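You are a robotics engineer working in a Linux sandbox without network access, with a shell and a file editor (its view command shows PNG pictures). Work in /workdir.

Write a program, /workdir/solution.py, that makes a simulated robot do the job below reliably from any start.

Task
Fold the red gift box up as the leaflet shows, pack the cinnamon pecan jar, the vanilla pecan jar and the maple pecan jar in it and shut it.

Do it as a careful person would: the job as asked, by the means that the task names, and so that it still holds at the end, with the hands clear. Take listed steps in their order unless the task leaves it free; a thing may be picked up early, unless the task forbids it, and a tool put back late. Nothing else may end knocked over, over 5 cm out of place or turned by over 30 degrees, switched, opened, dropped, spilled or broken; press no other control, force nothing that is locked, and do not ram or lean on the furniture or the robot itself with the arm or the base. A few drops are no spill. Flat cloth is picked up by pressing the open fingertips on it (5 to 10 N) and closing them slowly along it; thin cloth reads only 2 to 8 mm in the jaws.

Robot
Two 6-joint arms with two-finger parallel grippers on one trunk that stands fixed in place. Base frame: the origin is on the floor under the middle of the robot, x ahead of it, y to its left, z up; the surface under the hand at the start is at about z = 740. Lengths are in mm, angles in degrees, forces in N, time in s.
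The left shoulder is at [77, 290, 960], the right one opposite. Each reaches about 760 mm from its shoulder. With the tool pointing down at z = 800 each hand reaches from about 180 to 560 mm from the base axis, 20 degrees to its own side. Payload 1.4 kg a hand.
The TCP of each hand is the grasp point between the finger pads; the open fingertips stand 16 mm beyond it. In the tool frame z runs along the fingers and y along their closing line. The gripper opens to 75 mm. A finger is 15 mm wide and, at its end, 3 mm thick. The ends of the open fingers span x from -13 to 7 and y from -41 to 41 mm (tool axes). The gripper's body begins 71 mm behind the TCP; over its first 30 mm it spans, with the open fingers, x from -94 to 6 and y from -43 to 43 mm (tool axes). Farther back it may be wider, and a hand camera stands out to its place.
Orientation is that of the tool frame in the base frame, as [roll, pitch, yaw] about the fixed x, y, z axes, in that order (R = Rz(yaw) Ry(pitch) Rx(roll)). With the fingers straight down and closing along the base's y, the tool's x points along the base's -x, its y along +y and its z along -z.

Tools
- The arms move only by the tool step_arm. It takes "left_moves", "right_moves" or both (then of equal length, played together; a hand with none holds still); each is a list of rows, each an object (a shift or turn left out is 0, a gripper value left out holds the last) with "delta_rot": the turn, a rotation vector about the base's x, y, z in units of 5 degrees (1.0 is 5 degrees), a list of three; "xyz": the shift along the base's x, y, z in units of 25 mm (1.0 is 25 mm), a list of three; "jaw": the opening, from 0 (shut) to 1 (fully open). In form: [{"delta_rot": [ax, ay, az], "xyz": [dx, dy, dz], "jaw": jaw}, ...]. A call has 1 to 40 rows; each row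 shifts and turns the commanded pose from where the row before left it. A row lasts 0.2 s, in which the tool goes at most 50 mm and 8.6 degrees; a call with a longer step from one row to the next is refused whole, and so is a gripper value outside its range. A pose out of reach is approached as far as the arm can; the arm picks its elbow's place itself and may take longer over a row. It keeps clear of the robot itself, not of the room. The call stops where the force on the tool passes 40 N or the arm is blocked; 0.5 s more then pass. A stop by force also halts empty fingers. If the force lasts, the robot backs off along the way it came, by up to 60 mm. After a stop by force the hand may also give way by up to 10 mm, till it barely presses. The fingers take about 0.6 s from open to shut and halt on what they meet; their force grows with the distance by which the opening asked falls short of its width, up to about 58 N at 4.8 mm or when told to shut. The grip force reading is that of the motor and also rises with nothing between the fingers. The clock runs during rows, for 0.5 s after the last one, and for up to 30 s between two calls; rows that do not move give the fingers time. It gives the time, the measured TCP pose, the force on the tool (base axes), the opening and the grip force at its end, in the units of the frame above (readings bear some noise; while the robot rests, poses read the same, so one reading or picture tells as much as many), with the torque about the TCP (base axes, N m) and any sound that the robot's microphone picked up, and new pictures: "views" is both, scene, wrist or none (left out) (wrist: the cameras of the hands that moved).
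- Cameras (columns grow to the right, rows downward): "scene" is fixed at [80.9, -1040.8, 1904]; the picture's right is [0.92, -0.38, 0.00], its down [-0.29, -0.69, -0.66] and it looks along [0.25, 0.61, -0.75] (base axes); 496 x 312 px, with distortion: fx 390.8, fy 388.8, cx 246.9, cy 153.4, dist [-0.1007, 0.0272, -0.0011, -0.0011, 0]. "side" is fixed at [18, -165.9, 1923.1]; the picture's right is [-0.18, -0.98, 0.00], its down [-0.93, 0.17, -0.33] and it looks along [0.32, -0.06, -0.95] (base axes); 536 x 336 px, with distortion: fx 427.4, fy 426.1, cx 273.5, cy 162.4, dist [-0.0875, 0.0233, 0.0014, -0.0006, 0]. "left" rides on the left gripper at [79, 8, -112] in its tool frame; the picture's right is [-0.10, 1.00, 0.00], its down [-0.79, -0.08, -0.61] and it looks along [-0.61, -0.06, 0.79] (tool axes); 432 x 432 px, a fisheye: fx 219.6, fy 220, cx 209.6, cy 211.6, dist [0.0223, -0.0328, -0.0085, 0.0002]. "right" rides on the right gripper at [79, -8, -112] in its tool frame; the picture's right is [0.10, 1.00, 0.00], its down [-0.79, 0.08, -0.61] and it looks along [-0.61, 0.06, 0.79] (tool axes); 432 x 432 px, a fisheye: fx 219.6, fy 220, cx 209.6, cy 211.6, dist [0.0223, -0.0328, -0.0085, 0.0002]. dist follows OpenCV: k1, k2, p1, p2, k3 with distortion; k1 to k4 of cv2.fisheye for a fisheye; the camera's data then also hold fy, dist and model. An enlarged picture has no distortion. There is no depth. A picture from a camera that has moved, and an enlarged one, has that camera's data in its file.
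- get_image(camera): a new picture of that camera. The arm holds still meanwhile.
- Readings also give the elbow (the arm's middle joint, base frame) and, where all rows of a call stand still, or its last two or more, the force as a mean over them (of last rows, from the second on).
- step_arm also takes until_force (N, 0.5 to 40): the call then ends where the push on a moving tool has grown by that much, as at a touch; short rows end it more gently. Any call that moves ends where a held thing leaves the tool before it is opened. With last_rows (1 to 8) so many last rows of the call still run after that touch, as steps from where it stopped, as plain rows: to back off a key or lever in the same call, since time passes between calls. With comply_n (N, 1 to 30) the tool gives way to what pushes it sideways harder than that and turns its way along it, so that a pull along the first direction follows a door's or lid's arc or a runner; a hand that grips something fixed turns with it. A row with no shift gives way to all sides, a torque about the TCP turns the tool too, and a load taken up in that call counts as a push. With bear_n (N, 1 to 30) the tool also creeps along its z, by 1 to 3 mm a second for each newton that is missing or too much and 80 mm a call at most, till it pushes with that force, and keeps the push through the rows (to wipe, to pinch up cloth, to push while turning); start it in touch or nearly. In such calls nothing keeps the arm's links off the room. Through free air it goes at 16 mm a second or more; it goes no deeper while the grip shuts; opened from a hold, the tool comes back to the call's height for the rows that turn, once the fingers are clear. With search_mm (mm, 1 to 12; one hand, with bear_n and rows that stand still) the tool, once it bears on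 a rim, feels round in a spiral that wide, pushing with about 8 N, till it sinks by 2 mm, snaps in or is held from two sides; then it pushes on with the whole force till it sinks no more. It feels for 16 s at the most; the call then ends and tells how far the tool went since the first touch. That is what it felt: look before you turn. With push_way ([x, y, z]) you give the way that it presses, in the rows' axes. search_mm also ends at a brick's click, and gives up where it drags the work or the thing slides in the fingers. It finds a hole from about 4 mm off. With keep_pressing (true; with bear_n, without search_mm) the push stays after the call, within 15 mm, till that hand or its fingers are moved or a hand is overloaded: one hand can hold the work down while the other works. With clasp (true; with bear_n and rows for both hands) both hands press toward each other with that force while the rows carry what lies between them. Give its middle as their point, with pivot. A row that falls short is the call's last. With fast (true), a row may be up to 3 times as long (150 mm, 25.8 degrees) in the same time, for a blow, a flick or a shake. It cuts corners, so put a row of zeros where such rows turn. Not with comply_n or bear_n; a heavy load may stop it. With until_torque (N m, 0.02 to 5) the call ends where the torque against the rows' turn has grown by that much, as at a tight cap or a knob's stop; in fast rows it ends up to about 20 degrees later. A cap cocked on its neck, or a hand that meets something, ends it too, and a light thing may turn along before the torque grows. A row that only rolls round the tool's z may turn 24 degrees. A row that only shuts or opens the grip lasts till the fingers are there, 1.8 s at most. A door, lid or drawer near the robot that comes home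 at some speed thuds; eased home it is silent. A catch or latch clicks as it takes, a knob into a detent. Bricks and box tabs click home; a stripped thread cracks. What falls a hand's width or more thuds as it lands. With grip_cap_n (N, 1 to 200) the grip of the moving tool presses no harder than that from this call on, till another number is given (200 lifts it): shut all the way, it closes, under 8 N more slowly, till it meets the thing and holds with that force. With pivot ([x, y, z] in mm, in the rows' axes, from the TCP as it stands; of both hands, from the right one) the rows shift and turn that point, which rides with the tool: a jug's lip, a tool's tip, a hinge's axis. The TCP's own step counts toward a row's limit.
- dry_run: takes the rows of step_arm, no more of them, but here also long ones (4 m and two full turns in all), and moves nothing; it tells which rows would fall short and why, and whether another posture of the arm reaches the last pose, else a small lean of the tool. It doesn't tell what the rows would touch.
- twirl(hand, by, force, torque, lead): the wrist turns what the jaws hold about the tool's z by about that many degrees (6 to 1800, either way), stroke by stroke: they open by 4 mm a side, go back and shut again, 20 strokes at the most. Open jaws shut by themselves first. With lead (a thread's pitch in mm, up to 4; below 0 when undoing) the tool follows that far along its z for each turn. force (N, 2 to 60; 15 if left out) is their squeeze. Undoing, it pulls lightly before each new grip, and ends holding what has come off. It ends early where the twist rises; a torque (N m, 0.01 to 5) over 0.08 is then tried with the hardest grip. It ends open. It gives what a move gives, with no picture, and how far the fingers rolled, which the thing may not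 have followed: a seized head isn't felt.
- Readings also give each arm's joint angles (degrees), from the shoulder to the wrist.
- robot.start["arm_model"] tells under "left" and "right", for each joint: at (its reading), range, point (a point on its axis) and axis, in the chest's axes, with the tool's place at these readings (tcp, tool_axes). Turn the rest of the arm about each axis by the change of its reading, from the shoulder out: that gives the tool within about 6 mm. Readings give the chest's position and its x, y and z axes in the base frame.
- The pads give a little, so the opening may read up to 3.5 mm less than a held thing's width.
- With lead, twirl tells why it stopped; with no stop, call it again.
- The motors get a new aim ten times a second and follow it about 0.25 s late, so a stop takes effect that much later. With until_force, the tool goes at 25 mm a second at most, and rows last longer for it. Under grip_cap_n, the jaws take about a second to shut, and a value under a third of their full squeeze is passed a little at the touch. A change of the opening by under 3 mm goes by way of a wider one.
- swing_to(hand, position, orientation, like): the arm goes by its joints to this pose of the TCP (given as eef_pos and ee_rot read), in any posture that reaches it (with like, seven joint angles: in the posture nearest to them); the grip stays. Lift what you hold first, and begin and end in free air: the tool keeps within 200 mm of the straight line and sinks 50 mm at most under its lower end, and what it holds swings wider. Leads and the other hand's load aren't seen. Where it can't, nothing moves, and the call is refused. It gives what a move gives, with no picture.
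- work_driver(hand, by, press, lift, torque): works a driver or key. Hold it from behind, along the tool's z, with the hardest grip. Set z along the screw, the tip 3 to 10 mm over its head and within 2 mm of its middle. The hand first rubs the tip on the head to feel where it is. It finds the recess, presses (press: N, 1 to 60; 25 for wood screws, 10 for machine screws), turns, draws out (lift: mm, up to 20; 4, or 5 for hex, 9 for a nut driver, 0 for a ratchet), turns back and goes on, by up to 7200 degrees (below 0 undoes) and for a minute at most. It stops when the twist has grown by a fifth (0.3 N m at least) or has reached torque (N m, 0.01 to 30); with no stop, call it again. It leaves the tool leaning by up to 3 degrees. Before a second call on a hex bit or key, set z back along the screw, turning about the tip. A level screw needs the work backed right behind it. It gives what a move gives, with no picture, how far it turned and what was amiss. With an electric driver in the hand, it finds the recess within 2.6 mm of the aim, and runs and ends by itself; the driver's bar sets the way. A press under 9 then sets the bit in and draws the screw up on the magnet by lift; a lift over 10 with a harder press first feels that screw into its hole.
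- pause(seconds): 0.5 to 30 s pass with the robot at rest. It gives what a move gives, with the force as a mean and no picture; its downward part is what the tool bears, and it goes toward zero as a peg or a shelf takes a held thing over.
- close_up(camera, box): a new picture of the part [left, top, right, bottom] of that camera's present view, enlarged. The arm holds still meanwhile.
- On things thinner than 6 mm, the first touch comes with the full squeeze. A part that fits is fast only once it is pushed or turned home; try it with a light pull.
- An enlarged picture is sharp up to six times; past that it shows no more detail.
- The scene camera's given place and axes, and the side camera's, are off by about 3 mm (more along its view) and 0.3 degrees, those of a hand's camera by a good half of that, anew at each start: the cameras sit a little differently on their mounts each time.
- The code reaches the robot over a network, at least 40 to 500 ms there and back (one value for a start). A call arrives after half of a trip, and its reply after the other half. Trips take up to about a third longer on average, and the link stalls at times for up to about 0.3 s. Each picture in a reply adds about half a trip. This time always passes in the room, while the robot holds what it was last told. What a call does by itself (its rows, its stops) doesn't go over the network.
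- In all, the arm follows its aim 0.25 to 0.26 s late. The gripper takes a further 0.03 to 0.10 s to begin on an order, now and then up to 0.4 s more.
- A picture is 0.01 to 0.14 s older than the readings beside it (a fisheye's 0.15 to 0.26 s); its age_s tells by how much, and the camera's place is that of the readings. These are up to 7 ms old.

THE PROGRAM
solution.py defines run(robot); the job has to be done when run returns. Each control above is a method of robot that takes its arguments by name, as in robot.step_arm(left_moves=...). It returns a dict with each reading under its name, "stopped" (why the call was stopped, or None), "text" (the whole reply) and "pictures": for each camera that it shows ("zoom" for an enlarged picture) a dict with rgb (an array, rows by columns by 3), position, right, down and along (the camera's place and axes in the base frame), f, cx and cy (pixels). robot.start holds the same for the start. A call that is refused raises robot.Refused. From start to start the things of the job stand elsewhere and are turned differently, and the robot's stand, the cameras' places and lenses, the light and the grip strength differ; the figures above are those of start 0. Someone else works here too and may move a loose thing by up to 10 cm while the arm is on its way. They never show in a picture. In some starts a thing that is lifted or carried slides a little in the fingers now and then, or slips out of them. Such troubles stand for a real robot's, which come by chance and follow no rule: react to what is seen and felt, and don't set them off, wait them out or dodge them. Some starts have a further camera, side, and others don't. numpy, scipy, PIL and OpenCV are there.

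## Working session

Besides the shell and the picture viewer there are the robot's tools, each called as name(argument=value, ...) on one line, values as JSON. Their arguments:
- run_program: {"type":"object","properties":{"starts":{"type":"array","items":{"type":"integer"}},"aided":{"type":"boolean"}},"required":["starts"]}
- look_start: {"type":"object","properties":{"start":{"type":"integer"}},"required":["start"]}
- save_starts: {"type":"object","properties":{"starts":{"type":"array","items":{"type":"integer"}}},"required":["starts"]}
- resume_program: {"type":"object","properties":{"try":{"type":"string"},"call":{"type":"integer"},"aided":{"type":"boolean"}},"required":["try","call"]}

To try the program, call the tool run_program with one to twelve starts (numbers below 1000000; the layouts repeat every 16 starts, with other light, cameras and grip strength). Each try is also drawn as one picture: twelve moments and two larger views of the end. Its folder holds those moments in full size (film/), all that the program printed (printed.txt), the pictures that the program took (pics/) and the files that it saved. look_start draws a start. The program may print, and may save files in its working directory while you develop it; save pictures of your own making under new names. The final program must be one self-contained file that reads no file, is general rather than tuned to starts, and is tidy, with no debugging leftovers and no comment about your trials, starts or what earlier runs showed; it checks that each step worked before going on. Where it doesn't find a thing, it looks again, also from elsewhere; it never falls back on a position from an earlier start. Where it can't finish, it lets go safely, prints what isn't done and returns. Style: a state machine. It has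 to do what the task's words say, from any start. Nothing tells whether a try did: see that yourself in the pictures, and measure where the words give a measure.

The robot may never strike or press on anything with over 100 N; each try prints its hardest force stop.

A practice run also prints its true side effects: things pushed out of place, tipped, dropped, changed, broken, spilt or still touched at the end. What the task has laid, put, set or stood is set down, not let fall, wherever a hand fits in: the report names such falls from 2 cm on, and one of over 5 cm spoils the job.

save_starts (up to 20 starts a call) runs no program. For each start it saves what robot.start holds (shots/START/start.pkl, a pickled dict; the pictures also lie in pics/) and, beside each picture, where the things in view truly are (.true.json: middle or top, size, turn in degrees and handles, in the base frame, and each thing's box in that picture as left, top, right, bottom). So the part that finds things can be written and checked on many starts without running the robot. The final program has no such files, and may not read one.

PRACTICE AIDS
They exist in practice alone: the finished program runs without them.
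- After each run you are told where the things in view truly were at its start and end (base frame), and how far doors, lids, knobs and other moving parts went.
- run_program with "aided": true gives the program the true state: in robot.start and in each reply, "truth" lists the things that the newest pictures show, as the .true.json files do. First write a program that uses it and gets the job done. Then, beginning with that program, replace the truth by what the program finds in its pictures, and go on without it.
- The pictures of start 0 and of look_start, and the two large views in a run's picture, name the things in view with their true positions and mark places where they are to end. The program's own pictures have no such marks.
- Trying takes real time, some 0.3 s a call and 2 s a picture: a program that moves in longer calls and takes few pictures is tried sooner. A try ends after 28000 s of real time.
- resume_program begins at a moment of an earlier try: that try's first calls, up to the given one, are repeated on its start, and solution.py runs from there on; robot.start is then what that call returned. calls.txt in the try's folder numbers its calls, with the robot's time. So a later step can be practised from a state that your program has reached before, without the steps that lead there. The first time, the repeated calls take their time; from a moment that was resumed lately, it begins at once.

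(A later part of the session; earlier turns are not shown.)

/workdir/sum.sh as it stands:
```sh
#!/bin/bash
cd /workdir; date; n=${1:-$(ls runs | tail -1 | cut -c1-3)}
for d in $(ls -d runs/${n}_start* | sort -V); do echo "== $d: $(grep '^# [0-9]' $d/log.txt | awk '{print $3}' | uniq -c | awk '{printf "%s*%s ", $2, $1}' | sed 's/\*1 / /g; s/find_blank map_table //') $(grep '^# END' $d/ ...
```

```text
truly, at the end (base frame, mm): red gift box middle [394.0, 16.0, 741.0], turned -91.0 degrees; cinnamon pecan jar middle [393.0, -40.0, 764.0], turned -121.0 degrees; red gift box inside top [398.0, 16.0, 743.0], turned -91.0 degrees; vanilla pecan jar middle [392.0, 10.0, 764.0], turned -53.0 degrees; maple pecan jar middle [394.0, 71.0, 764.0], turned -110.0 degrees; red gift box left wall top middle [396.0, 116.0, 807.0], turned to 79.1 degrees (shut 90.0, open 0.0); red gift box right wall top middle [392.0, -84.0, 807.0], turned to 82.1 degrees (shut 90.0, open 0.0); red gift box left lid wing middle [400.0, 106.0, 780.0], turned to 92.7 degrees (shut 90.0, open 0.0); red gift box left outer wall middle [396.0, 119.0, 774.0], turned to 89.7 degrees (shut 90.0, open 0.0); red gift box left inner wall middle [396.0, 112.0, 776.0], turned to 100.2 degrees (shut 90.0, open 0.0); red gift box left front ear middle [364.0, 116.0, 773.0], turned to 89.5 degrees (shut 90.0, open 0.0); red gift box right lid wing middle [396.0, -76.0, 780.0], turned to 92.0 degrees (shut 90.0, open 0.0); red gift box right outer wall middle [392.0, -88.0, 774.0], turned to 89.6 degrees (shut 90.0, open 0.0); red gift box right inner wall middle [392.0, -81.0, 775.0], turned to 97.2 degrees (shut 90.0, open 0.0); red gift box right front ear middle [360.0, -84.0, 773.0], turned to 89.5 degrees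 (shut 90.0, open 0.0); red gift box left back ear middle [428.0, 115.0, 773.0], turned to 89.5 degrees (shut 90.0, open 0.0)
truly, parts that move: red gift box left inner wall turns from 90 (shut) to 0 (open) degrees: 0 at the start, -0.1 to 108.8 on the way, 100.2 at the end; red gift box left wall top turns from 90 (shut) to 0 (open) degrees: 0 at the start, -2.2 to 80.5 on the way, 79.1 at the end; red gift box left outer wall turns from 90 (shut) to 0 (open) degrees: -0 at the start, -1.2 to 90.4 on the way, 89.7 at the end; red gift box left back ear turns from 90 (shut) to 0 (open) degrees: 0 at the start, 0 to 172 on the way, 89.5 at the end; red gift box left front ear turns from 90 (shut) to 0 (open) degrees: -0 at the start, -77.6 to 158.9 on the way, 89.5 at the end; red gift box front wall turns from 90 (shut) to 0 (open) degrees: 0 at the start, 0 to 161.2 on the way, 88.8 at the end; red gift box left lid wing turns from 90 (shut) to 0 (open) degrees: 0 at the start, 0 to 172 on the way, 92.7 at the end; red gift box right front ear turns from 90 (shut) to 0 (open) degrees: -0 at the start, -77.6 to 159.7 on the way, 89.5 at the end

start 6: the program ran to its end; ended at 770 s after 527 calls; force stops 0; side effects: none; picture: runs/076_start6/film.png
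truly, at the start (base frame, mm): red gift box middle [307.0, 0.0, 741.0], turned -68.0 degrees; cinnamon pecan jar middle [436.0, 405.0, 761.0], turned -71.0 degrees; red gift box inside top [311.0, 1.0, 743.0], turned -68.0 degrees; vanilla pecan jar middle [420.0, 293.0, 761.0], turned -70.0 degrees; maple pecan jar middle [311.0, -451.0, 761.0], turned -64.0 degrees; large flame ring middle [305.0, 230.0, 749.0], turned -81.0 degrees; red gift box right outer wall middle [359.0, -126.0, 741.0], turned to -0.0 degrees (shut 90.0, open 0.0); red gift box left back ear middle [340.0, 149.0, 741.0], turned to 0.0 degrees (shut 90.0, open 0.0); red gift box right front ear middle [273.0, -149.0, 741.0], turned to -0.0 degrees (shut 90.0, open 0.0); red gift box right wall top middle [372.0, -159.0, 741.0], turned to 0.0 degrees (shut 90.0, open 0.0); red gift box left inner wall middle [228.0, 191.0, 741.0], turned to 0.0 degrees (shut 90.0, open 0.0); red gift box left wall top middle [241.0, 158.0, 741.0], turned to 0.0 degrees (shut 90.0, open 0.0); red gift box front wall middle [225.0, -34.0, 741.0], turned to 0.0 degrees (shut 90.0, open 0.0); red gift box right back ear middle [436.0, -83.0, 741.0], turned to 0.0 degrees (shut 90.0, open 0.0); red gift box left lid wing middle [426.0, 174.0, 741.0], turned to 0.0 degrees (shut 90.0, open 0.0); red gift box left outer wall middle [255.0, 125.0, 741.0], turned to -0.0 degrees (shut 90.0, open 0.0)
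truly, at the end (base frame, mm): red gift box middle [404.0, 19.0, 741.0], turned -88.0 degrees; cinnamon pecan jar middle [402.0, -38.0, 764.0], turned -159.0 degrees; red gift box inside top [408.0, 19.0, 743.0], turned -88.0 degrees; vanilla pecan jar middle [400.0, 13.0, 764.0], turned -139.0 degrees; maple pecan jar middle [405.0, 75.0, 764.0], turned 17.0 degrees; red gift box right wall top middle [406.0, -81.0, 807.0], turned to 81.6 degrees (shut 90.0, open 0.0); red gift box left wall top middle [401.0, 119.0, 807.0], turned to 80.0 degrees (shut 90.0, open 0.0); red gift box right lid wing middle [413.0, -72.0, 780.0], turned to 91.7 degrees (shut 90.0, open 0.0); red gift box left lid wing middle [408.0, 110.0, 780.0], turned to 92.2 degrees (shut 90.0, open 0.0); red gift box right outer wall middle [406.0, -85.0, 774.0], turned to 89.6 degrees (shut 90.0, open 0.0); red gift box left outer wall middle [401.0, 122.0, 774.0], turned to 89.6 degrees (shut 90.0, open 0.0); red gift box right inner wall middle [406.0, -78.0, 776.0], turned to 97.7 degrees (shut 90.0, open 0.0); red gift box right front ear middle [373.0, -82.0, 774.0], turned to 89.5 degrees (shut 90.0, open 0.0); red gift box left inner wall middle [401.0, 115.0, 776.0], turned to 99.3 degrees (shut 90.0, open 0.0); red gift box left front ear middle [368.0, 118.0, 774.0], turned to 89.5 degrees (shut 90.0, open 0.0); red gift box left back ear middle [435.0, 120.0, 774.0], turned to 89.5 degrees (shut 90.0, open 0.0)
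truly, parts that move: red gift box right outer wall turns from 90 (shut) to 0 (open) degrees: -0 at the start, -2.1 to 90.4 on the way, 89.6 at the end; red gift box left back ear turns from 90 (shut) to 0 (open) degrees: 0 at the start, 0 to 172 on the way, 89.5 at the end; red gift box right front ear turns from 90 (shut) to 0 (open) degrees: -0 at the start, -76.7 to 159.1 on the way, 89.5 at the end; red gift box right wall top turns from 90 (shut) to 0 (open) degrees: 0 at the start, -1.7 to 85.2 on the way, 81.6 at the end; red gift box left inner wall turns from 90 (shut) to 0 (open) degrees: 0 at the start, -0.1 to 125 on the way, 99.3 at the end; red gift box left wall top turns from 90 (shut) to 0 (open) degrees: 0 at the start, -2.1 to 83.5 on the way, 80 at the end; red gift box front wall turns from 90 (shut) to 0 (open) degrees: 0 at the start, 0 to 161 on the way, 87.4 at the end; red gift box right back ear turns from 90 (shut) to 0 (open) degrees: 0 at the start, 0 to 172 on the way, 89.5 at the end

start 8: the program ran to its end; ended at 781 s after 622 calls; force stops 0; side effects: none; picture: runs/076_start8/film.png
truly, at the start (base frame, mm): red gift box middle [329.0, -112.0, 741.0], turned -107.0 degrees; cinnamon pecan jar middle [442.0, 289.0, 761.0], turned 74.0 degrees; red gift box inside top [333.0, -113.0, 743.0], turned -107.0 degrees; vanilla pecan jar middle [510.0, 152.0, 761.0], turned -16.0 degrees; maple pecan jar middle [315.0, -424.0, 761.0], turned -19.0 degrees; red gift box right outer wall middle [289.0, -241.0, 741.0], turned to -0.0 degrees (shut 90.0, open 0.0); red gift box right back ear middle [376.0, -257.0, 741.0], turned to 0.0 degrees (shut 90.0, open 0.0); red gift box left front ear middle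 [283.0, 34.0, 741.0], turned to -0.0 degrees (shut 90.0, open 0.0); red gift box right wall top middle [278.0, -276.0, 741.0], turned to 0.0 degrees (shut 90.0, open 0.0); red gift box back wall middle [415.0, -138.0, 741.0], turned to -0.0 degrees (shut 90.0, open 0.0); red gift box right inner wall middle [268.0, -309.0, 741.0], turned to 0.0 degrees (shut 90.0, open 0.0); red gift box right front ear middle [209.0, -205.0, 741.0], turned to -0.0 degrees (shut 90.0, open 0.0); red gift box left wall top middle [380.0, 53.0, 741.0], turned to 0.0 degrees (shut 90.0, open 0.0); red gift box left inner wall middle [391.0, 86.0, 741.0], turned to 0.0 degrees (shut 90.0, open 0.0); red gift box left outer wall middle [370.0, 18.0, 741.0], turned to -0.0 degrees (shut 90.0, open 0.0); red gift box right lid wing middle [464.0, -275.0, 741.0], turned to 0.0 degrees (shut 90.0, open 0.0)
truly, at the end (base frame, mm): red gift box middle [357.0, 27.0, 741.0], turned -84.0 degrees; cinnamon pecan jar middle [393.0, -28.0, 764.0], turned 11.0 degrees; red gift box inside top [361.0, 27.0, 743.0], turned -84.0 degrees; vanilla pecan jar middle [365.0, 21.0, 764.0], turned -60.0 degrees; maple pecan jar middle [383.0, 85.0, 764.0], turned 56.0 degrees; red gift box right wall top middle [367.0, -73.0, 807.0], turned to 78.3 degrees (shut 90.0, open 0.0); red gift box left wall top middle [347.0, 126.0, 807.0], turned to 79.5 degrees (shut 90.0, open 0.0); red gift box right front ear middle [334.0, -76.0, 774.0], turned to 89.5 degrees (shut 90.0, open 0.0); red gift box right inner wall middle [367.0, -69.0, 776.0], turned to 101.0 degrees (shut 90.0, open 0.0); red gift box right outer wall middle [367.0, -76.0, 774.0], turned to 89.7 degrees (shut 90.0, open 0.0); red gift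 box left front ear middle [314.0, 123.0, 774.0], turned to 89.5 degrees (shut 90.0, open 0.0); red gift box left lid wing middle [379.0, 120.0, 856.0], turned to 91.8 degrees (shut 90.0, open 0.0); red gift box right lid wing middle [397.0, -61.0, 856.0], turned to 91.4 degrees (shut 90.0, open 0.0); red gift box left inner wall middle [347.0, 123.0, 776.0], turned to 99.8 degrees (shut 90.0, open 0.0); red gift box left outer wall middle [347.0, 130.0, 774.0], turned to 89.6 degrees (shut 90.0, open 0.0); red gift box right back ear middle [402.0, -69.0, 776.0], turned to 89.8 degrees (shut 90.0, open 0.0)
truly, parts that move: red gift box right outer wall turns from 90 (shut) to 0 (open) degrees: -0 at the start, -0.1 to 90.4 on the way, 89.7 at the end; red gift box right back ear turns from 90 (shut) to 0 (open) degrees: 0 at the start, 0 to 170.7 on the way, 89.8 at the end; red gift box left front ear turns from 90 (shut) to 0 (open) degrees: -0 at the start, -77.7 to 160.5 on the way, 89.5 at the end; red gift box right wall top turns from 90 (shut) to 0 (open) degrees: 0 at the start, -3.2 to 80.2 on the way, 78.3 at the end; red gift box back wall turns from 90 (shut) to 0 (open) degrees: -0 at the start, -0.4 to 91.2 on the way, 82.7 at the end; red gift box right inner wall turns from 90 (shut) to 0 (open) degrees: 0 at the start, -0.1 to 111.7 on the way, 101 at the end; red gift box right front ear turns from 90 (shut) to 0 (open) degrees: -0 at the start, -77.7 to 157.1 on the way, 89.5 at the end; red gift box left wall top turns from 90 (shut) to 0 (open) degrees: 0 at the start, -2.4 to 82.4 on the way, 79.5 at the end

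start 11: the program ran to its end; ended at 348 s after 243 calls; force stops 0; side effects: none; picture: runs/076_start11/film.png
truly, at the start (base frame, mm): red gift box middle [400.0, 8.0, 741.0], turned -67.0 degrees; cinnamon pecan jar middle [576.0, 395.0, 761.0], turned 140.0 degrees; red gift box inside top [403.0, 10.0, 743.0], turned -67.0 degrees; vanilla pecan jar middle [411.0, 260.0, 761.0], turned 46.0 degrees; maple pecan jar middle [315.0, -401.0, 761.0], turned 3.0 degrees; red gift box left wall top middle [333.0, 166.0, 741.0], turned to 0.0 degrees (shut 90.0, open 0.0); red gift box left inner wall middle [319.0, 199.0, 741.0], turned to 0.0 degrees (shut 90.0, open 0.0); red gift box right front ear middle [368.0, -141.0, 741.0], turned to -0.0 degrees (shut 90.0, open 0.0); red gift box left outer wall middle [347.0, 133.0, 741.0], turned to -0.0 degrees (shut 90.0, open 0.0); large flame ring middle [305.0, 280.0, 749.0], turned -81.0 degrees; red gift box left back ear middle [432.0, 157.0, 741.0], turned to 0.0 degrees (shut 90.0, open 0.0); red gift box front wall middle [318.0, -27.0, 741.0], turned to 0.0 degrees (shut 90.0, open 0.0); red gift box left front ear middle [270.0, 89.0, 741.0], turned to -0.0 degrees (shut 90.0, open 0.0); red gift box right outer wall middle [453.0, -117.0, 741.0], turned to -0.0 degrees (shut 90.0, open 0.0); red gift box right wall top middle [467.0, -150.0, 741.0], turned to 0.0 degrees (shut 90.0, open 0.0); red gift box left lid wing middle [517.0, 184.0, 741.0], turned to 0.0 degrees (shut 90.0, open 0.0)
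truly, at the end (base frame, mm): red gift box middle [401.0, -31.0, 742.0], turned -91.0 degrees; cinnamon pecan jar middle [576.0, 395.0, 761.0], turned 140.0 degrees; red gift box inside top [405.0, -31.0, 743.0], turned -91.0 degrees; vanilla pecan jar middle [425.0, 337.0, 761.0], turned 66.0 degrees; maple pecan jar middle [315.0, -401.0, 761.0], turned 3.0 degrees; red gift box right front ear middle [364.0, -131.0, 776.0], turned to 87.7 degrees (shut 90.0, open 0.0); red gift box left front ear middle [367.0, 73.0, 776.0], turned to 81.8 degrees (shut 90.0, open 0.0); red gift box left outer wall middle [404.0, 105.0, 742.0], turned to -0.0 degrees (shut 90.0, open 0.0); red gift box right outer wall middle [399.0, -167.0, 742.0], turned to 0.0 degrees (shut 90.0, open 0.0); red gift box left wall top middle [404.0, 141.0, 742.0], turned to 0.5 degrees (shut 90.0, open 0.0); red gift box front wall middle [341.0, -30.0, 774.0], turned to 82.8 degrees (shut 90.0, open 0.0); red gift box right wall top middle [398.0, -203.0, 742.0], turned to 0.6 degrees (shut 90.0, open 0.0); red gift box left inner wall middle [405.0, 176.0, 742.0], turned to 0.0 degrees (shut 90.0, open 0.0); red gift box right inner wall middle [397.0, -238.0, 742.0], turned to 0.0 degrees (shut 90.0, open 0.0); red gift box right back ear middle [487.0, -158.0, 742.0], turned to 0.6 degrees (shut 90.0, open 0.0); red gift box left back ear middle [491.0, 92.0, 742.0], turned to 0.2 degrees (shut 90.0, open 0.0)
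truly, parts that move: red gift box left wall top turns from 90 (shut) to 0 (open) degrees: 0 at the start, 0 to 0.5 on the way, 0.5 at the end; red gift box left inner wall turns from 90 (shut) to 0 (open) degrees: 0 at the start, 0 to 0 on the way, 0 at the end; red gift box right front ear turns from 90 (shut) to 0 (open) degrees: -0 at the start, -76.1 to 155.4 on the way, 87.7 at the end; red gift box left outer wall turns from 90 (shut) to 0 (open) degrees: -0 at the start, -0 to 0.2 on the way, -0 at the end; red gift box left back ear turns from 90 (shut) to 0 (open) degrees: 0 at the start, 0 to 0.2 on the way, 0.2 at the end; red gift box front wall turns from 90 (shut) to 0 (open) degrees: 0 at the start, 0 to 160.8 on the way, 82.8 at the end; red gift box left front ear turns from 90 (shut) to 0 (open) degrees: -0 at the start, -76.1 to 158.3 on the way, 81.8 at the end; red gift box right outer wall turns from 90 (shut) to 0 (open) degrees: -0 at the start, -0 to 0.6 on the way, 0 at the end

start 12: the program ran to its end; ended at 905 s after 636 calls; force stops 0; side effects: none; picture: runs/076_start12/film.png
truly, at the start (base frame, mm): red gift box middle [346.0, 105.0, 741.0], turned 142.0 degrees; cinnamon pecan jar middle [531.0, 373.0, 761.0], turned 173.0 degrees; red gift box inside top [343.0, 102.0, 743.0], turned 142.0 degrees; vanilla pecan jar middle [393.0, 445.0, 761.0], turned -38.0 degrees; maple pecan jar middle [207.0, -441.0, 761.0], turned -162.0 degrees; red gift box lid middle [236.0, -33.0, 741.0], turned to -0.0 degrees (shut 90.0, open 0.0); red gift box back wall middle [290.0, 35.0, 741.0], turned to -0.0 degrees (shut 90.0, open 0.0); red gift box right front ear middle [302.0, 251.0, 741.0], turned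 to -0.0 degrees (shut 90.0, open 0.0); red gift box left lid wing middle [327.0, -105.0, 741.0], turned to 0.0 degrees (shut 90.0, open 0.0); large flame ring middle [255.0, 330.0, 749.0], turned -81.0 degrees; red gift box tuck flap middle [184.0, -99.0, 741.0], turned to -0.0 degrees (shut 90.0, open 0.0); red gift box left back ear middle [389.0, -41.0, 741.0], turned to 0.0 degrees (shut 90.0, open 0.0); red gift box front wall middle [401.0, 175.0, 741.0], turned to 0.0 degrees (shut 90.0, open 0.0); red gift box right lid wing middle [145.0, 39.0, 741.0], turned to 0.0 degrees (shut 90.0, open 0.0); red gift box right outer wall middle [239.0, 190.0, 741.0], turned to -0.0 degrees (shut 90.0, open 0.0); red gift box right back ear middle [193.0, 114.0, 741.0], turned to 0.0 degrees (shut 90.0, open 0.0)
truly, at the end (base frame, mm): red gift box middle [396.0, 12.0, 741.0], turned -89.0 degrees; cinnamon pecan jar middle [398.0, -42.0, 764.0], turned 93.0 degrees; red gift box inside top [400.0, 12.0, 743.0], turned -89.0 degrees; vanilla pecan jar middle [394.0, 10.0, 764.0], turned -130.0 degrees; maple pecan jar middle [395.0, 65.0, 764.0], turned -71.0 degrees; red gift box left wall top middle [394.0, 112.0, 807.0], turned to 82.8 degrees (shut 90.0, open 0.0); red gift box right wall top middle [398.0, -88.0, 807.0], turned to 85.6 degrees (shut 90.0, open 0.0); red gift box left outer wall middle [394.0, 115.0, 774.0], turned to 89.6 degrees (shut 90.0, open 0.0); red gift box left inner wall middle [394.0, 108.0, 775.0], turned to 96.5 degrees (shut 90.0, open 0.0); red gift box left front ear middle [363.0, 111.0, 773.0], turned to 89.5 degrees (shut 90.0, open 0.0); red gift box right lid wing middle [405.0, -79.0, 780.0], turned to 92.7 degrees (shut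 90.0, open 0.0); red gift box right outer wall middle [398.0, -92.0, 774.0], turned to 89.6 degrees (shut 90.0, open 0.0); red gift box right inner wall middle [398.0, -85.0, 775.0], turned to 93.7 degrees (shut 90.0, open 0.0); red gift box left back ear middle [428.0, 113.0, 775.0], turned to 89.5 degrees (shut 90.0, open 0.0); red gift box right front ear middle [366.0, -89.0, 773.0], turned to 89.5 degrees (shut 90.0, open 0.0); red gift box right back ear middle [432.0, -88.0, 775.0], turned to 89.5 degrees (shut 90.0, open 0.0)
truly, parts that move: red gift box lid turns from 90 (shut) to 0 (open) degrees: -0 at the start, -23.4 to 97 on the way, 97 at the end; red gift box back wall turns from 90 (shut) to 0 (open) degrees: -0 at the start, -0.4 to 91.5 on the way, 85.4 at the end; red gift box right front ear turns from 90 (shut) to 0 (open) degrees: -0 at the start, -78.9 to 160.5 on the way, 89.5 at the end; red gift box left lid wing turns from 90 (shut) to 0 (open) degrees: 0 at the start, -3 to 172 on the way, 93.4 at the end; red gift box tuck flap turns from 90 (shut) to 0 (open) degrees: -0 at the start, -1 to 110.5 on the way, 82 at the end; red gift box left back ear turns from 90 (shut) to 0 (open) degrees: 0 at the start, 0 to 172 on the way, 89.5 at the end; red gift box front wall turns from 90 (shut) to 0 (open) degrees: 0 at the start, 0 to 161.9 on the way, 90 at the end; red gift box right lid wing turns from 90 (shut) to 0 (open) degrees: 0 at the start, 0 to 172 on the way, 92.7 at the end

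start 13: the program ran to its end; ended at 791 s after 557 calls; force stops 0; side effects: none; picture: runs/076_start13/film.png
truly, at the start (base frame, mm): red gift box middle [303.0, -130.0, 741.0], turned -95.0 degrees; cinnamon pecan jar middle [436.0, 292.0, 761.0], turned -159.0 degrees; red gift box inside top [307.0, -131.0, 743.0], turned -95.0 degrees; vanilla pecan jar middle [352.0, 420.0, 761.0], turned 175.0 degrees; maple pecan jar middle [249.0, -429.0, 761.0], turned 3.0 degrees; red gift box right back ear middle [380.0, -262.0, 741.0], turned to 0.0 degrees (shut 90.0, open 0.0); red gift box back wall middle [392.0, -138.0, 741.0], turned to -0.0 degrees (shut 90.0, open 0.0); red gift box right lid wing middle [470.0, -261.0, 741.0], turned to 0.0 degrees (shut 90.0, open 0.0); red gift box right outer wall middle [292.0, -266.0, 741.0], turned to -0.0 degrees (shut 90.0, open 0.0); red gift box lid middle [479.0, -145.0, 741.0], turned to -0.0 degrees (shut 90.0, open 0.0); red gift box right wall top middle [289.0, -302.0, 741.0], turned to 0.0 degrees (shut 90.0, open 0.0); red gift box right inner wall middle [286.0, -337.0, 741.0], turned to 0.0 degrees (shut 90.0, open 0.0); red gift box right front ear middle [206.0, -248.0, 741.0], turned to -0.0 degrees (shut 90.0, open 0.0); red gift box front wall middle [215.0, -123.0, 741.0], turned to 0.0 degrees (shut 90.0, open 0.0); red gift box tuck flap middle [563.0, -152.0, 741.0], turned to -0.0 degrees (shut 90.0, open 0.0); red gift box left back ear middle [401.0, -13.0, 741.0], turned to 0.0 degrees (shut 90.0, open 0.0)
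truly, at the end (base frame, mm): red gift box middle [401.0, 7.0, 741.0], turned -92.0 degrees; cinnamon pecan jar middle [395.0, -52.0, 764.0], turned 134.0 degrees; red gift box inside top [405.0, 6.0, 743.0], turned -92.0 degrees; vanilla pecan jar middle [400.0, 5.0, 764.0], turned 85.0 degrees; maple pecan jar middle [397.0, 61.0, 764.0], turned 64.0 degrees; red gift box right wall top middle [398.0, -94.0, 807.0], turned to 82.4 degrees (shut 90.0, open 0.0); red gift box left wall top middle [404.0, 107.0, 807.0], turned to 77.1 degrees (shut 90.0, open 0.0); red gift box right lid wing middle [405.0, -85.0, 780.0], turned to 91.7 degrees (shut 90.0, open 0.0); red gift box right outer wall middle [398.0, -97.0, 774.0], turned to 89.6 degrees (shut 90.0, open 0.0); red gift box right inner wall middle [398.0, -90.0, 775.0], turned to 96.9 degrees (shut 90.0, open 0.0); red gift box left lid wing middle [411.0, 98.0, 780.0], turned to 91.7 degrees (shut 90.0, open 0.0); red gift box right front ear middle [365.0, -92.0, 774.0], turned to 89.5 degrees (shut 90.0, open 0.0); red gift box left outer wall middle [404.0, 110.0, 774.0], turned to 89.7 degrees (shut 90.0, open 0.0); red gift box left inner wall middle [404.0, 103.0, 776.0], turned to 102.1 degrees (shut 90.0, open 0.0); red gift box left front ear middle [372.0, 108.0, 774.0], turned to 89.5 degrees (shut 90.0, open 0.0); red gift box right back ear middle [432.0, -95.0, 774.0], turned to 89.5 degrees (shut 90.0, open 0.0)
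truly, parts that move: red gift box right back ear turns from 90 (shut) to 0 (open) degrees: 0 at the start, 0 to 170.5 on the way, 89.5 at the end; red gift box back wall turns from 90 (shut) to 0 (open) degrees: -0 at the start, -0.5 to 91.1 on the way, 85.6 at the end; red gift box right lid wing turns from 90 (shut) to 0 (open) degrees: 0 at the start, -0.4 to 172 on the way, 91.7 at the end; red gift box right outer wall turns from 90 (shut) to 0 (open) degrees: -0 at the start, -0.2 to 90.4 on the way, 89.6 at the end; red gift box lid turns from 90 (shut) to 0 (open) degrees: -0 at the start, -19.7 to 96.5 on the way, 96.5 at the end; red gift box right wall top turns from 90 (shut) to 0 (open) degrees: 0 at the start, -1 to 83.9 on the way, 82.4 at the end; red gift box right inner wall turns from 90 (shut) to 0 (open) degrees: 0 at the start, -0.1 to 109.7 on the way, 96.9 at the end; red gift box right front ear turns from 90 (shut) to 0 (open) degrees: -0 at the start, -77.5 to 160 on the way, 89.5 at the end

start 14: the program ran to its end; ended at 956 s after 562 calls; force stops 0; side effects: none; picture: runs/076_start14/film.png
truly, at the start (base frame, mm): red gift box middle [405.0, -18.0, 741.0], turned -81.0 degrees; cinnamon pecan jar middle [598.0, 378.0, 761.0], turned -164.0 degrees; red gift box inside top [409.0, -17.0, 743.0], turned -81.0 degrees; vanilla pecan jar middle [579.0, 244.0, 761.0], turned 0.0 degrees; maple pecan jar middle [348.0, -345.0, 761.0], turned -3.0 degrees; red gift box front wall middle [318.0, -31.0, 741.0], turned to 0.0 degrees (shut 90.0, open 0.0); red gift box right front ear middle [337.0, -154.0, 741.0], turned to -0.0 degrees (shut 90.0, open 0.0); red gift box left front ear middle [300.0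, 93.0, 741.0], turned to -0.0 degrees (shut 90.0, open 0.0); red gift box right outer wall middle [426.0, -152.0, 741.0], turned to -0.0 degrees (shut 90.0, open 0.0); red gift box right wall top middle [431.0, -188.0, 741.0], turned to 0.0 degrees (shut 90.0, open 0.0); red gift box left outer wall middle [385.0, 117.0, 741.0], turned to -0.0 degrees (shut 90.0, open 0.0); large flame ring middle [405.0, 330.0, 749.0], turned -81.0 degrees; red gift box right inner wall middle [436.0, -222.0, 741.0], turned to 0.0 degrees (shut 90.0, open 0.0); red gift box back wall middle [494.0, -4.0, 741.0], turned to -0.0 degrees (shut 90.0, open 0.0); red gift box left wall top middle [380.0, 152.0, 741.0], turned to 0.0 degrees (shut 90.0, open 0.0); red gift box right back ear middle [511.0, -128.0, 741.0], turned to 0.0 degrees (shut 90.0, open 0.0)
truly, at the end (base frame, mm): red gift box middle [400.0, 24.0, 741.0], turned -88.0 degrees; cinnamon pecan jar middle [399.0, -30.0, 764.0], turned 118.0 degrees; red gift box inside top [404.0, 24.0, 743.0], turned -88.0 degrees; vanilla pecan jar middle [398.0, 19.0, 764.0], turned -60.0 degrees; maple pecan jar middle [397.0, 80.0, 764.0], turned 80.0 degrees; red gift box left wall top middle [397.0, 124.0, 807.0], turned to 87.4 degrees (shut 90.0, open 0.0); red gift box right wall top middle [403.0, -77.0, 807.0], turned to 80.7 degrees (shut 90.0, open 0.0); red gift box left lid wing middle [400.0, 114.0, 780.0], turned to 93.3 degrees (shut 90.0, open 0.0); red gift box left outer wall middle [397.0, 127.0, 774.0], turned to 89.6 degrees (shut 90.0, open 0.0); red gift box left inner wall middle [397.0, 120.0, 775.0], turned to 91.9 degrees (shut 90.0, open 0.0); red gift box right lid wing middle [405.0, -67.0, 780.0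], turned to 92.6 degrees (shut 90.0, open 0.0); red gift box right outer wall middle [403.0, -80.0, 774.0], turned to 89.6 degrees (shut 90.0, open 0.0); red gift box left front ear middle [366.0, 123.0, 772.0], turned to 89.5 degrees (shut 90.0, open 0.0); red gift box right inner wall middle [403.0, -73.0, 776.0], turned to 98.5 degrees (shut 90.0, open 0.0); red gift box left back ear middle [428.0, 125.0, 773.0], turned to 89.5 degrees (shut 90.0, open 0.0); red gift box right back ear middle [434.0, -75.0, 773.0], turned to 89.5 degrees (shut 90.0, open 0.0)
truly, parts that move: red gift box front wall turns from 90 (shut) to 0 (open) degrees: 0 at the start, 0 to 161.4 on the way, 90.5 at the end; red gift box right front ear turns from 90 (shut) to 0 (open) degrees: -0 at the start, -77.9 to 159.2 on the way, 89.5 at the end; red gift box left front ear turns from 90 (shut) to 0 (open) degrees: -0 at the start, -77.9 to 159.7 on the way, 89.5 at the end; red gift box right outer wall turns from 90 (shut) to 0 (open) degrees: -0 at the start, -0.5 to 90.4 on the way, 89.6 at the end; red gift box right wall top turns from 90 (shut) to 0 (open) degrees: 0 at the start, -2.5 to 82 on the way, 80.7 at the end; red gift box left outer wall turns from 90 (shut) to 0 (open) degrees: -0 at the start, -0.5 to 90.5 on the way, 89.6 at the end; red gift box right inner wall turns from 90 (shut) to 0 (open) degrees: 0 at the start, -0.1 to 109.7 on the way, 98.5 at the end; red gift box back wall turns from 90 (shut) to 0 (open) degrees: -0 at the start, -0.4 to 90.7 on the way, 89.8 at the end
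```

```bash
cd /workdir && ./sum.sh
```

```text
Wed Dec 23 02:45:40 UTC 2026
== runs/076_start0: clear_jars*2 place_blank*2 front_wall*5 front_ears*2 back_ears*6 side_walls*4 lock_left*2 lock_right*2 pack_jars*4 fold_wings*3 shut_lid*3  # END done t=665 real=803 cpu=20
  !! locking the left wall: out of reach	# 337 lock_left
== runs/076_start1: clear_jars*7  # END stopped t=83 real=130 cpu=16
  !! putting the jars out of the way: there is no room to put a jar aside	# 29 clear_jars
  !! putting the jars out of the way: there is no room to put a jar aside	# 39 clear_jars
  !! putting the jars out of the way: there is no room to put a jar aside	# 49 clear_jars
  !! putting the jars out of the way: there is no room to put a jar aside	# 59 clear_jars
  !! putting the jars out of the way: there is no room to put a jar aside	# 69 clear_jars
  !! putting the jars out of the way: there is no room to put a jar aside	# 79 clear_jars
== runs/076_start2: clear_jars*2 place_blank*2 front_wall*5 front_ears*2 back_ears*7 side_walls*4 lock_left*2 lock_right*2 pack_jars*4 fold_wings*3 shut_lid*3  # END done t=759 real=851 cpu=20
== runs/076_start3: clear_jars*3 place_blank*2 front_wall*6 front_ears*2 back_ears*8 side_walls*4 lock_left*6  # END lock_left t=830 real=977 cpu=21
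  !! locking the left wall: the tabs did not click home	# 524 lock_left
  !! locking the left wall: the right hand cannot reach	# 570 lock_left
  !! locking the left wall: the right hand cannot reach	# 580 lock_left
  !! locking the left wall: the right hand cannot reach	# END lock_left
== runs/076_start4: clear_jars*3 place_blank*2 front_wall*5 front_ears*2 back_ears*6 side_walls*4 lock_left*2 lock_right*2 pack_jars*4 fold_wings*3 shut_lid*3  # END done t=785 real=942 cpu=22
== runs/076_start5: clear_jars*2 place_blank*3 front_wall*5 front_ears*2 back_ears*8 side_walls*3 lock_left*2 lock_right*2 pack_jars*4 fold_wings*3 shut_lid*3  # END done t=888 real=981 cpu=21
== runs/076_start6: clear_jars place_blank*3 front_wall*5 front_ears*2 back_ears*8 side_walls*3 lock_left*2 lock_right*2 pack_jars*4 fold_wings*3 shut_lid*3  # END done t=768 real=849 cpu=20
== runs/076_start8: clear_jars*3 place_blank*2 front_wall*5 front_ears*2 back_ears*6 side_walls*4 lock_left*2 lock_right*2 pack_jars*4 fold_wings*3 shut_lid*8  # END stopped t=780 real=883 cpu=23
  !! shutting the lid: out of reach	# 505 shut_lid
  !! shutting the lid: out of reach	# 517 shut_lid
  !! shutting the lid: out of reach	# 568 shut_lid
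  !! shutting the lid: out of reach	# 584 shut_lid
  !! shutting the lid: out of reach	# 601 shut_lid
  !! shutting the lid: out of reach	# 619 shut_lid
== runs/076_start11: clear_jars*2 place_blank*2 front_wall*5 front_ears*6  # END front_ears t=347 real=375 cpu=12
  !! folding the front ears in: out of reach	# 152 front_ears
  !! folding the front ears in: the fingers missed the front ears	# 183 front_ears
  !! folding the front ears in: the fingers missed the front ears	# 201 front_ears
  !! folding the front ears in: the fingers missed the front ears	# 220 front_ears
  !! folding the front ears in: the fingers missed the front ears	# END front_ears
== runs/076_start12: clear_jars*2 place_blank*6 front_wall*5 front_ears*2 back_ears*6 side_walls*3 lock_left*2 lock_right*2 pack_jars*4 fold_wings*3 shut_lid*3  # END done t=903 real=988 cpu=24
  !! folding the lid wings in: out of reach	# 555 fold_wings
  !! shutting the lid: out of reach	# 592 shut_lid
== runs/076_start13: clear_jars*2 place_blank*3 front_wall*5 front_ears*2 back_ears*6 side_walls*3 lock_left*2 lock_right*2 pack_jars*4 fold_wings*3 shut_lid*3  # END done t=790 real=932 cpu=21
== runs/076_start14: clear_jars place_blank*2 front_wall*5 front_ears*2 back_ears*8 side_walls*3 lock_left*2 lock_right*2 pack_jars*4 fold_wings*3 shut_lid*3  # END done t=954 real=979 cpu=21
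```

```bash
cd /workdir; cat src/e_rig.py
```

```text
# ---------------------------------------------------------------- moving the hands

class Trouble(Exception):
    """A step cannot go on as planned."""


Goal = namedtuple('Goal', 'position axes jaw push')
TIP, PALM_EDGE = (0, 0, 16), (6, 0, -71)


def goal(place, hand, point, out=0, back=0, spin=0, jaw=0, on=TIP, push=ZERO):
    """Puts the tool's point `on` at a point of the place; all is mirrored for the right hand.

    The hand leans out to its own side and back toward the robot, and spins about its fingers.
    """
    mirror = vec(1, hand.side, 1)
    axes = place.axes @ rx(-hand.side * out) @ ry(-back) @ rz(hand.side * spin) @ DOWN
    return Goal(place.world(mirror * point) - axes @ (mirror * on), axes, jaw, place.axes @ (mirror * push))


FINGER_OUTLINE = np.array([(-30, 0.4, -11), (-10, 0.4, 12), (6.5, -0.1, 15.5), (6.5, 2.9, 15.5), (6.5, 8.4, -12)])


def find_mount(view, position, axes, opening):
    """How far a hand's camera sits off its given place, in its own axes, by where it sees the open fingers."""
    steps = np.linspace(-1, 1, 37)
    shifts = np.stack(np.meshgrid(5 * steps, 4 * steps, 8 * steps), -1).reshape(len(steps), -1, 3)
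    light, contrast = cv2.GaussianBlur(view.rgb.max(-1), (0, 0), 0.8), 0
    for side in (1, -1):
        outline = (FINGER_OUTLINE + (0, opening / 2, 0)) * (1, side, 1)
        corners = (position + outline @ axes.T - view.position) @ view.axes
        for start, end in zip(corners, corners[1:]):
            outward = side * unit(view.to_pixels(end) - view.to_pixels(start))[::-1] * (1, -1)
            for point in np.linspace(start, end, 7)[1:-1]:
                pixels = view.to_pixels(point - shifts)
                contrast = contrast + sample(light, pixels + outward) - sample(light, pixels - outward)
    return shifts.reshape(-1, 3)[contrast.argmax()]


class Hand:
    """One arm: where it reads, where it truly is and where it was last sent.

    The readings' error is modelled as six joint offsets, a shift and the sag of two wrist joints.
    """
    ERROR_MEAN = np.r_[np.zeros(9), 1, 1.5]
    ERROR_SPREAD = vec(1.5, 1.5, 1.5, 4, 4, 4, 15, 15, 15, 1.5, 1.5)
    JOINT_STIFFNESS = vec(250, 350, 330, 13, 12.5, 10) * 1000

    def __init__(self, name, start):
        self.name, self.tag, self.side = name, name[0].upper(), 1 if name == 'left' else -1
        self.arm = Arm(start['arm_model'][name], start['chest position'])
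        self.foot = self.arm.points[0, :2]
        self.errors, self.nudge = np.zeros(11), ZERO
        self.information = np.diag(self.ERROR_SPREAD ** -2.0)
        self.evidence = self.information @ self.ERROR_MEAN
        self.update(start)
        self.mount = find_mount(View(start['pictures'][name]), *self.reading, self.opening)
        self.command, self.bias = self.reading, np.zeros(6)
        self.goal = Goal(*self.pose(), self.opening, ZERO)

    def update(self, reply):
        roll, pitch, yaw = reply[self.name + '_ee_rot']
        self.reading = vec(*reply[self.name + '_eef_pos']), rz(yaw) @ ry(pitch) @ rx(roll)
        self.joints = vec(*reply[self.name + '_joint angles'])[Arm.JOINTS]
        self.force = vec(*reply[self.name + '_force'])
        self.opening = reply[self.name + '_opening']

    def wrist_load(self, joints):
        place, axes, points, ways = self.arm.forward(joints)
        weight_at = place + axes @ vec(-44, 0, -130)
        return 0.0069 * (ways[3:5] * np.cross(weight_at - points[3:5], -UP)).sum(1)

    def offsets(self, joints):
        return self.errors[:6] + np.r_[0, 0, 0, self.errors[9:] * self.wrist_load(joints), 0]

    def pose(self):
        """The tool's true place and axes."""
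        joints = self.arm.inverse(*self.reading, self.joints)[0]
        read, true = self.arm.forward(joints), self.arm.forward(joints + self.offsets(joints))
        position = self.reading[0] + true[0] - read[0] + self.errors[6:9] + self.nudge
        return position, true[1] @ read[1].T @ self.reading[1]

    def view(self, picture):
        """A picture of this hand's camera, from where the camera truly is."""
        view, (position, axes) = View(picture), self.pose()
        turn = axes @ self.reading[1].T
        lens = position + turn @ (view.position + view.axes @ self.mount - self.reading[0])
        return view.displaced(lens - view.position, turn_of(turn))

    def learn(self, believed, found, covariance):
        """Takes in that the camera stood at `found` rather than at `believed`."""
        position, turn = self.pose()[0], turn_of(found.axes @ believed.axes.T)
        seen = found.position + rotation(turn) @ (position - believed.position)
        place, _, points, ways = self.arm.forward(self.joints + self.offsets(self.joints))
        by_joint = np.vstack([np.radians(np.cross(ways, place - points).T), ways.T])
        slopes = np.c_[by_joint, np.eye(6)[:, :3], by_joint[:, 3:5] * self.wrist_load(self.joints)]
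        weighted = slopes.T @ np.linalg.inv(np.diag(vec(1, 1, 1, 0.25, 0.25, 0.25) ** 2) + covariance)
        self.information += weighted @ slopes
        self.evidence += weighted @ (np.r_[seen - position + self.nudge, turn] + slopes @ self.errors)
        self.errors = np.linalg.solve(self.information, self.evidence)
        self.nudge = self.nudge + seen - self.pose()[0]
        self.learnt = np.r_[seen - position, turn]  #dev

    def encode(self, target):
        """A goal as numbers that can be blended: place, lean, spin, opening and push."""
        lean = unit(np.cross(UP, -target.axes[:, 2])) * np.degrees(np.arccos(np.clip(-target.axes[2, 2], -1, 1)))
        upright = rotation(-lean) @ target.axes @ DOWN
        spin = wrap(np.degrees(np.arctan2(upright[1, 0], upright[0, 0])) + 40 * self.side) - 40 * self.side
        return np.r_[target.position, lean[:2], spin, target.jaw, target.push]

    def advance(self, code, joints):
        """Makes the encoded goal this hand's; gives the command's shift and turn, and the joints there."""
        self.goal = Goal(code[:3], rotation((*code[3:5], 0)) @ rz(code[5]) @ DOWN, code[6], code[7:])
        offsets, position = self.offsets(joints), self.goal.position - self.errors[6:9] - self.nudge
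        joints, miss = self.arm.inverse(position, self.goal.axes, joints + offsets, offsets)
        joints = joints - self.offsets(joints)
        place, axes, points, ways = self.arm.forward(joints)
        give = np.cross(ways, place + axes @ TIP - points) @ self.goal.push / self.JOINT_STIFFNESS
        place, axes = self.arm.forward(joints + np.degrees(give))[:2]
        before, self.command = self.command, (place + self.bias[:3], rotation(self.bias[3:]) @ axes)
        return self.command[0] - before[0], turn_of(self.command[1] @ before[1].T), joints, miss


Row = namedtuple('Row', 'leg moves goals')


class Rig:
    """Both hands, moved along paths of true poses, and what they know of the box."""

    def __init__(self, robot):
        self.robot = robot
        self.hands = self.left, self.right = [Hand(name, robot.start) for name in ('left', 'right')]
        self.fixed_cameras = [name for name in ('scene', 'side') if name in robot.start['pictures']]
        self.box = None
        self.clicks = 0

    def other(self, hand):
        return self.right if hand is self.left else self.left

    def plan(self, paths, step, turn):
        """Cuts the paths into rows; nothing is changed if one of them is out of reach."""
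        rows, joints = [], {hand: hand.joints for hand in paths}
        before = {hand: (hand.goal, hand.command) for hand in paths}
        for leg, targets in enumerate(zip(*paths.values())):
            starts = np.array([hand.encode(hand.goal) for hand in paths])
            spans = np.array([hand.encode(target) for hand, target in zip(paths, targets)]) - starts
            lengths = [np.linalg.norm(spans[:, k:k + 3], axis=1) / most for k, most in ((0, step), (3, turn), (7, 8))]
            for share in np.linspace(0, 1, max(int(np.max(lengths) + 0.99), 1) + 1)[1:]:
                changes = {}
                for hand, code in zip(paths, starts + share * spans):
                    *changes[hand], joints[hand], miss = hand.advance(code, joints[hand])
                    if miss > 12:
                        note('miss', hand.name, code, joints[hand])  #dev
                        for each in paths:
                            each.goal, each.command = before[each]
                        raise Trouble(f'the {hand.name} hand cannot reach')
                parts = 1 + int(max(max(np.linalg.norm(shift) / 49, np.linalg.norm(twist) / 8.5)
                                    for shift, twist in changes.values()))
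                moves = {hand: {'xyz': (shift / 25 / parts).tolist(), 'delta_rot': (twist / 5 / parts).tolist(),
                                'jaw': float(np.clip(hand.goal.jaw / 75, 0, 1))}
                         for hand, (shift, twist) in changes.items()}
                rows += [Row(leg, moves, {hand: (hand.goal, hand.command) for hand in paths})] * parts
        return rows

    def reaches(self, hand, path):
        """Whether the hand can go along the path without meeting the robot."""
        double = copy.copy(hand)
        try:
            moves = [row.moves[double] for row in self.plan({double: path}, 200, 45)]
            return 'short by' not in self.robot.dry_run(**{hand.name + '_moves': moves})['text']
        except (Trouble, self.robot.Refused):
            return False

    def go(self, paths, step=35, turn=8, resumes=4, **options):
        """Plays each hand's list of goals, the lists together."""
        legs = max(len(path) for path in paths.values())
        paths = {hand: list(path) + [path[-1]] * (legs - len(path)) for hand, path in paths.items()}
        rows = self.plan(paths, step, turn)
        for first in range(0, len(rows), 40):
            batch = rows[first:first + 40]
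            reply = self.robot.step_arm(
                **{hand.name + '_moves': [row.moves[hand] for row in batch] for hand in paths}, **options)
            self.take(reply)
            if not reply['stopped'] and 'out of reach' not in reply['text']:
                continue
            row = batch[min(int(re.search(r'row (\d+)', reply['text'] + ' row 1')[1]), len(batch)) - 1]
            let_slip = 'left the tool' in (reply['stopped'] or '')
            for hand in paths:
                hand.goal, hand.command = row.goals[hand]
                if reply['stopped']:
                    hand.command = hand.reading
                if not let_slip:
                    hand.goal, hand.bias = Goal(*hand.pose(), hand.goal.jaw, ZERO), np.zeros(6)
            if not (let_slip and resumes):
                raise Trouble(reply['stopped'] or 'out of reach')
            return self.go({hand: path[row.leg:] for hand, path in paths.items()}, step, turn, resumes - 1, **options)

    def take(self, reply):
        for hand in self.hands:
            hand.update(reply)
        self.clicks += sum(line.count('click') for line in reply['text'].split('\n') if 'heard' in line)

    def settle(self, hands):
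        """Takes up what the hands rest short of their goals."""
        for _ in range(3):
            paths = {}
            for hand in hands:
                position, axes = hand.pose()
                error = np.r_[hand.goal.position - position, turn_of(hand.goal.axes @ axes.T)]
                if np.abs(error[:3]).max() > 1 or np.abs(error[3:]).max() > 1.5:
                    hand.bias = hand.bias + 0.9 * np.clip(error, -15, 15)
                    paths[hand] = [hand.goal]
            if not paths:
                break
            self.go(paths)

    def shift(self, hands, by=ZERO, jaw=None, push=None, **options):
        self.go({hand: [Goal(hand.goal.position + by, hand.goal.axes, hand.goal.jaw if jaw is None else jaw,
                             hand.goal.push if push is None else push)] for hand in hands}, **options)

    def travel(self, goals, height):
        """Goes up, over at a height that clears the work, and down."""
        def raised(target):
            lack = TABLE + height - (target.position + target.axes @ TIP)[2]
            return target._replace(position=target.position + max(lack, 0) * UP, push=ZERO)

        self.go({hand: [raised(hand.goal), raised(target), target] for hand, target in goals.items()})

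    def land(self, hands, drop, force):
        """Sets the fingertips down by drop and presses with that force."""
        self.shift(hands, -drop * UP, step=6)
        self.shift(hands, push=-min(force, 16) * UP)
        for _ in range(6):
            off = [hand for hand in hands if abs(force - hand.force[2]) > 2.5]
            if not off:
                break
            self.go({hand: [hand.goal._replace(
                position=hand.goal.position + UP * np.clip((hand.force[2] + hand.goal.push[2]) / 2.2, -4, 5),
                push=-force * UP)] for hand in off})

    def view(self, hand):
        return hand.view(self.robot.get_image(camera=hand.name)['pictures'][hand.name])

    def fixed_views(self):
        return [View(self.robot.get_image(camera=name)['pictures'][name]) for name in self.fixed_cameras]

    def measure(self, hands, views, box, slide, loose=(), view_spread=(3, 1)):
        """Fits the box to the hands' views and corrects the hands by it. Gives None if it does not fit."""
        fit = fit_outline(views, box, spreads(box, slide, loose), [view_spread] * len(views))
        good = [hits > 30 and overlap([view], fit.box) > 0.55 for view, hits in zip(fit.views, fit.hits)]
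        for k in np.flatnonzero(good):
            hands[k].learn(views[k], fit.views[k], fit.covariances[k])
        seen(self, hands, views, box, fit, good, slide, loose)  #dev
        return fit.box if any(good) else None

    def aim(self, hands):
        """Brings the hands to their goals as their cameras show the box, which must not have moved."""
        if self.measure(hands, [self.view(hand) for hand in hands], self.box, 0, view_spread=(5, 2)) is None:
            raise Trouble('the box is not where it was')
        self.shift(hands)
        self.settle(hands)

    def approach(self, goals, height):
        self.travel(goals, height)
        self.aim(list(goals))

    def glance(self, hands, expected):
        """Measures the named creases, and where the box lies, from where the hands are."""
        views = [self.view(hand) for hand in hands]
        box = self.measure(hands, views, rough_angles(views, self.box.folded(expected), expected), 3, expected)
        if box is None:
            raise Trouble('the box is not where it was')
        self.box = box

    def watch(self, expected=None):
        """Raises both hands beside the box and measures where it lies and the named creases."""
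        expected = expected or {}
        stand = Place(np.clip(self.box.x, 340, 440), np.clip(self.box.y, -110, 110), 0)
        self.travel({hand: goal(stand, hand, (-10, 165, 225), 25, 12, -90, 75) for hand in self.hands}, 130)
        views = [self.view(hand) for hand in self.hands]
        box = self.box.folded(expected)
        for search in (False, True):
            if search:
                box = search_box(views + self.fixed_views(), box)
            rough = rough_place(views, rough_angles(views, rough_place(views, box, 15), expected), 5)
            found = self.measure(self.hands, views, rough, 10, expected)
            if found is not None:
                self.box = found
                return views
        raise Trouble('the box is not to be seen')
```

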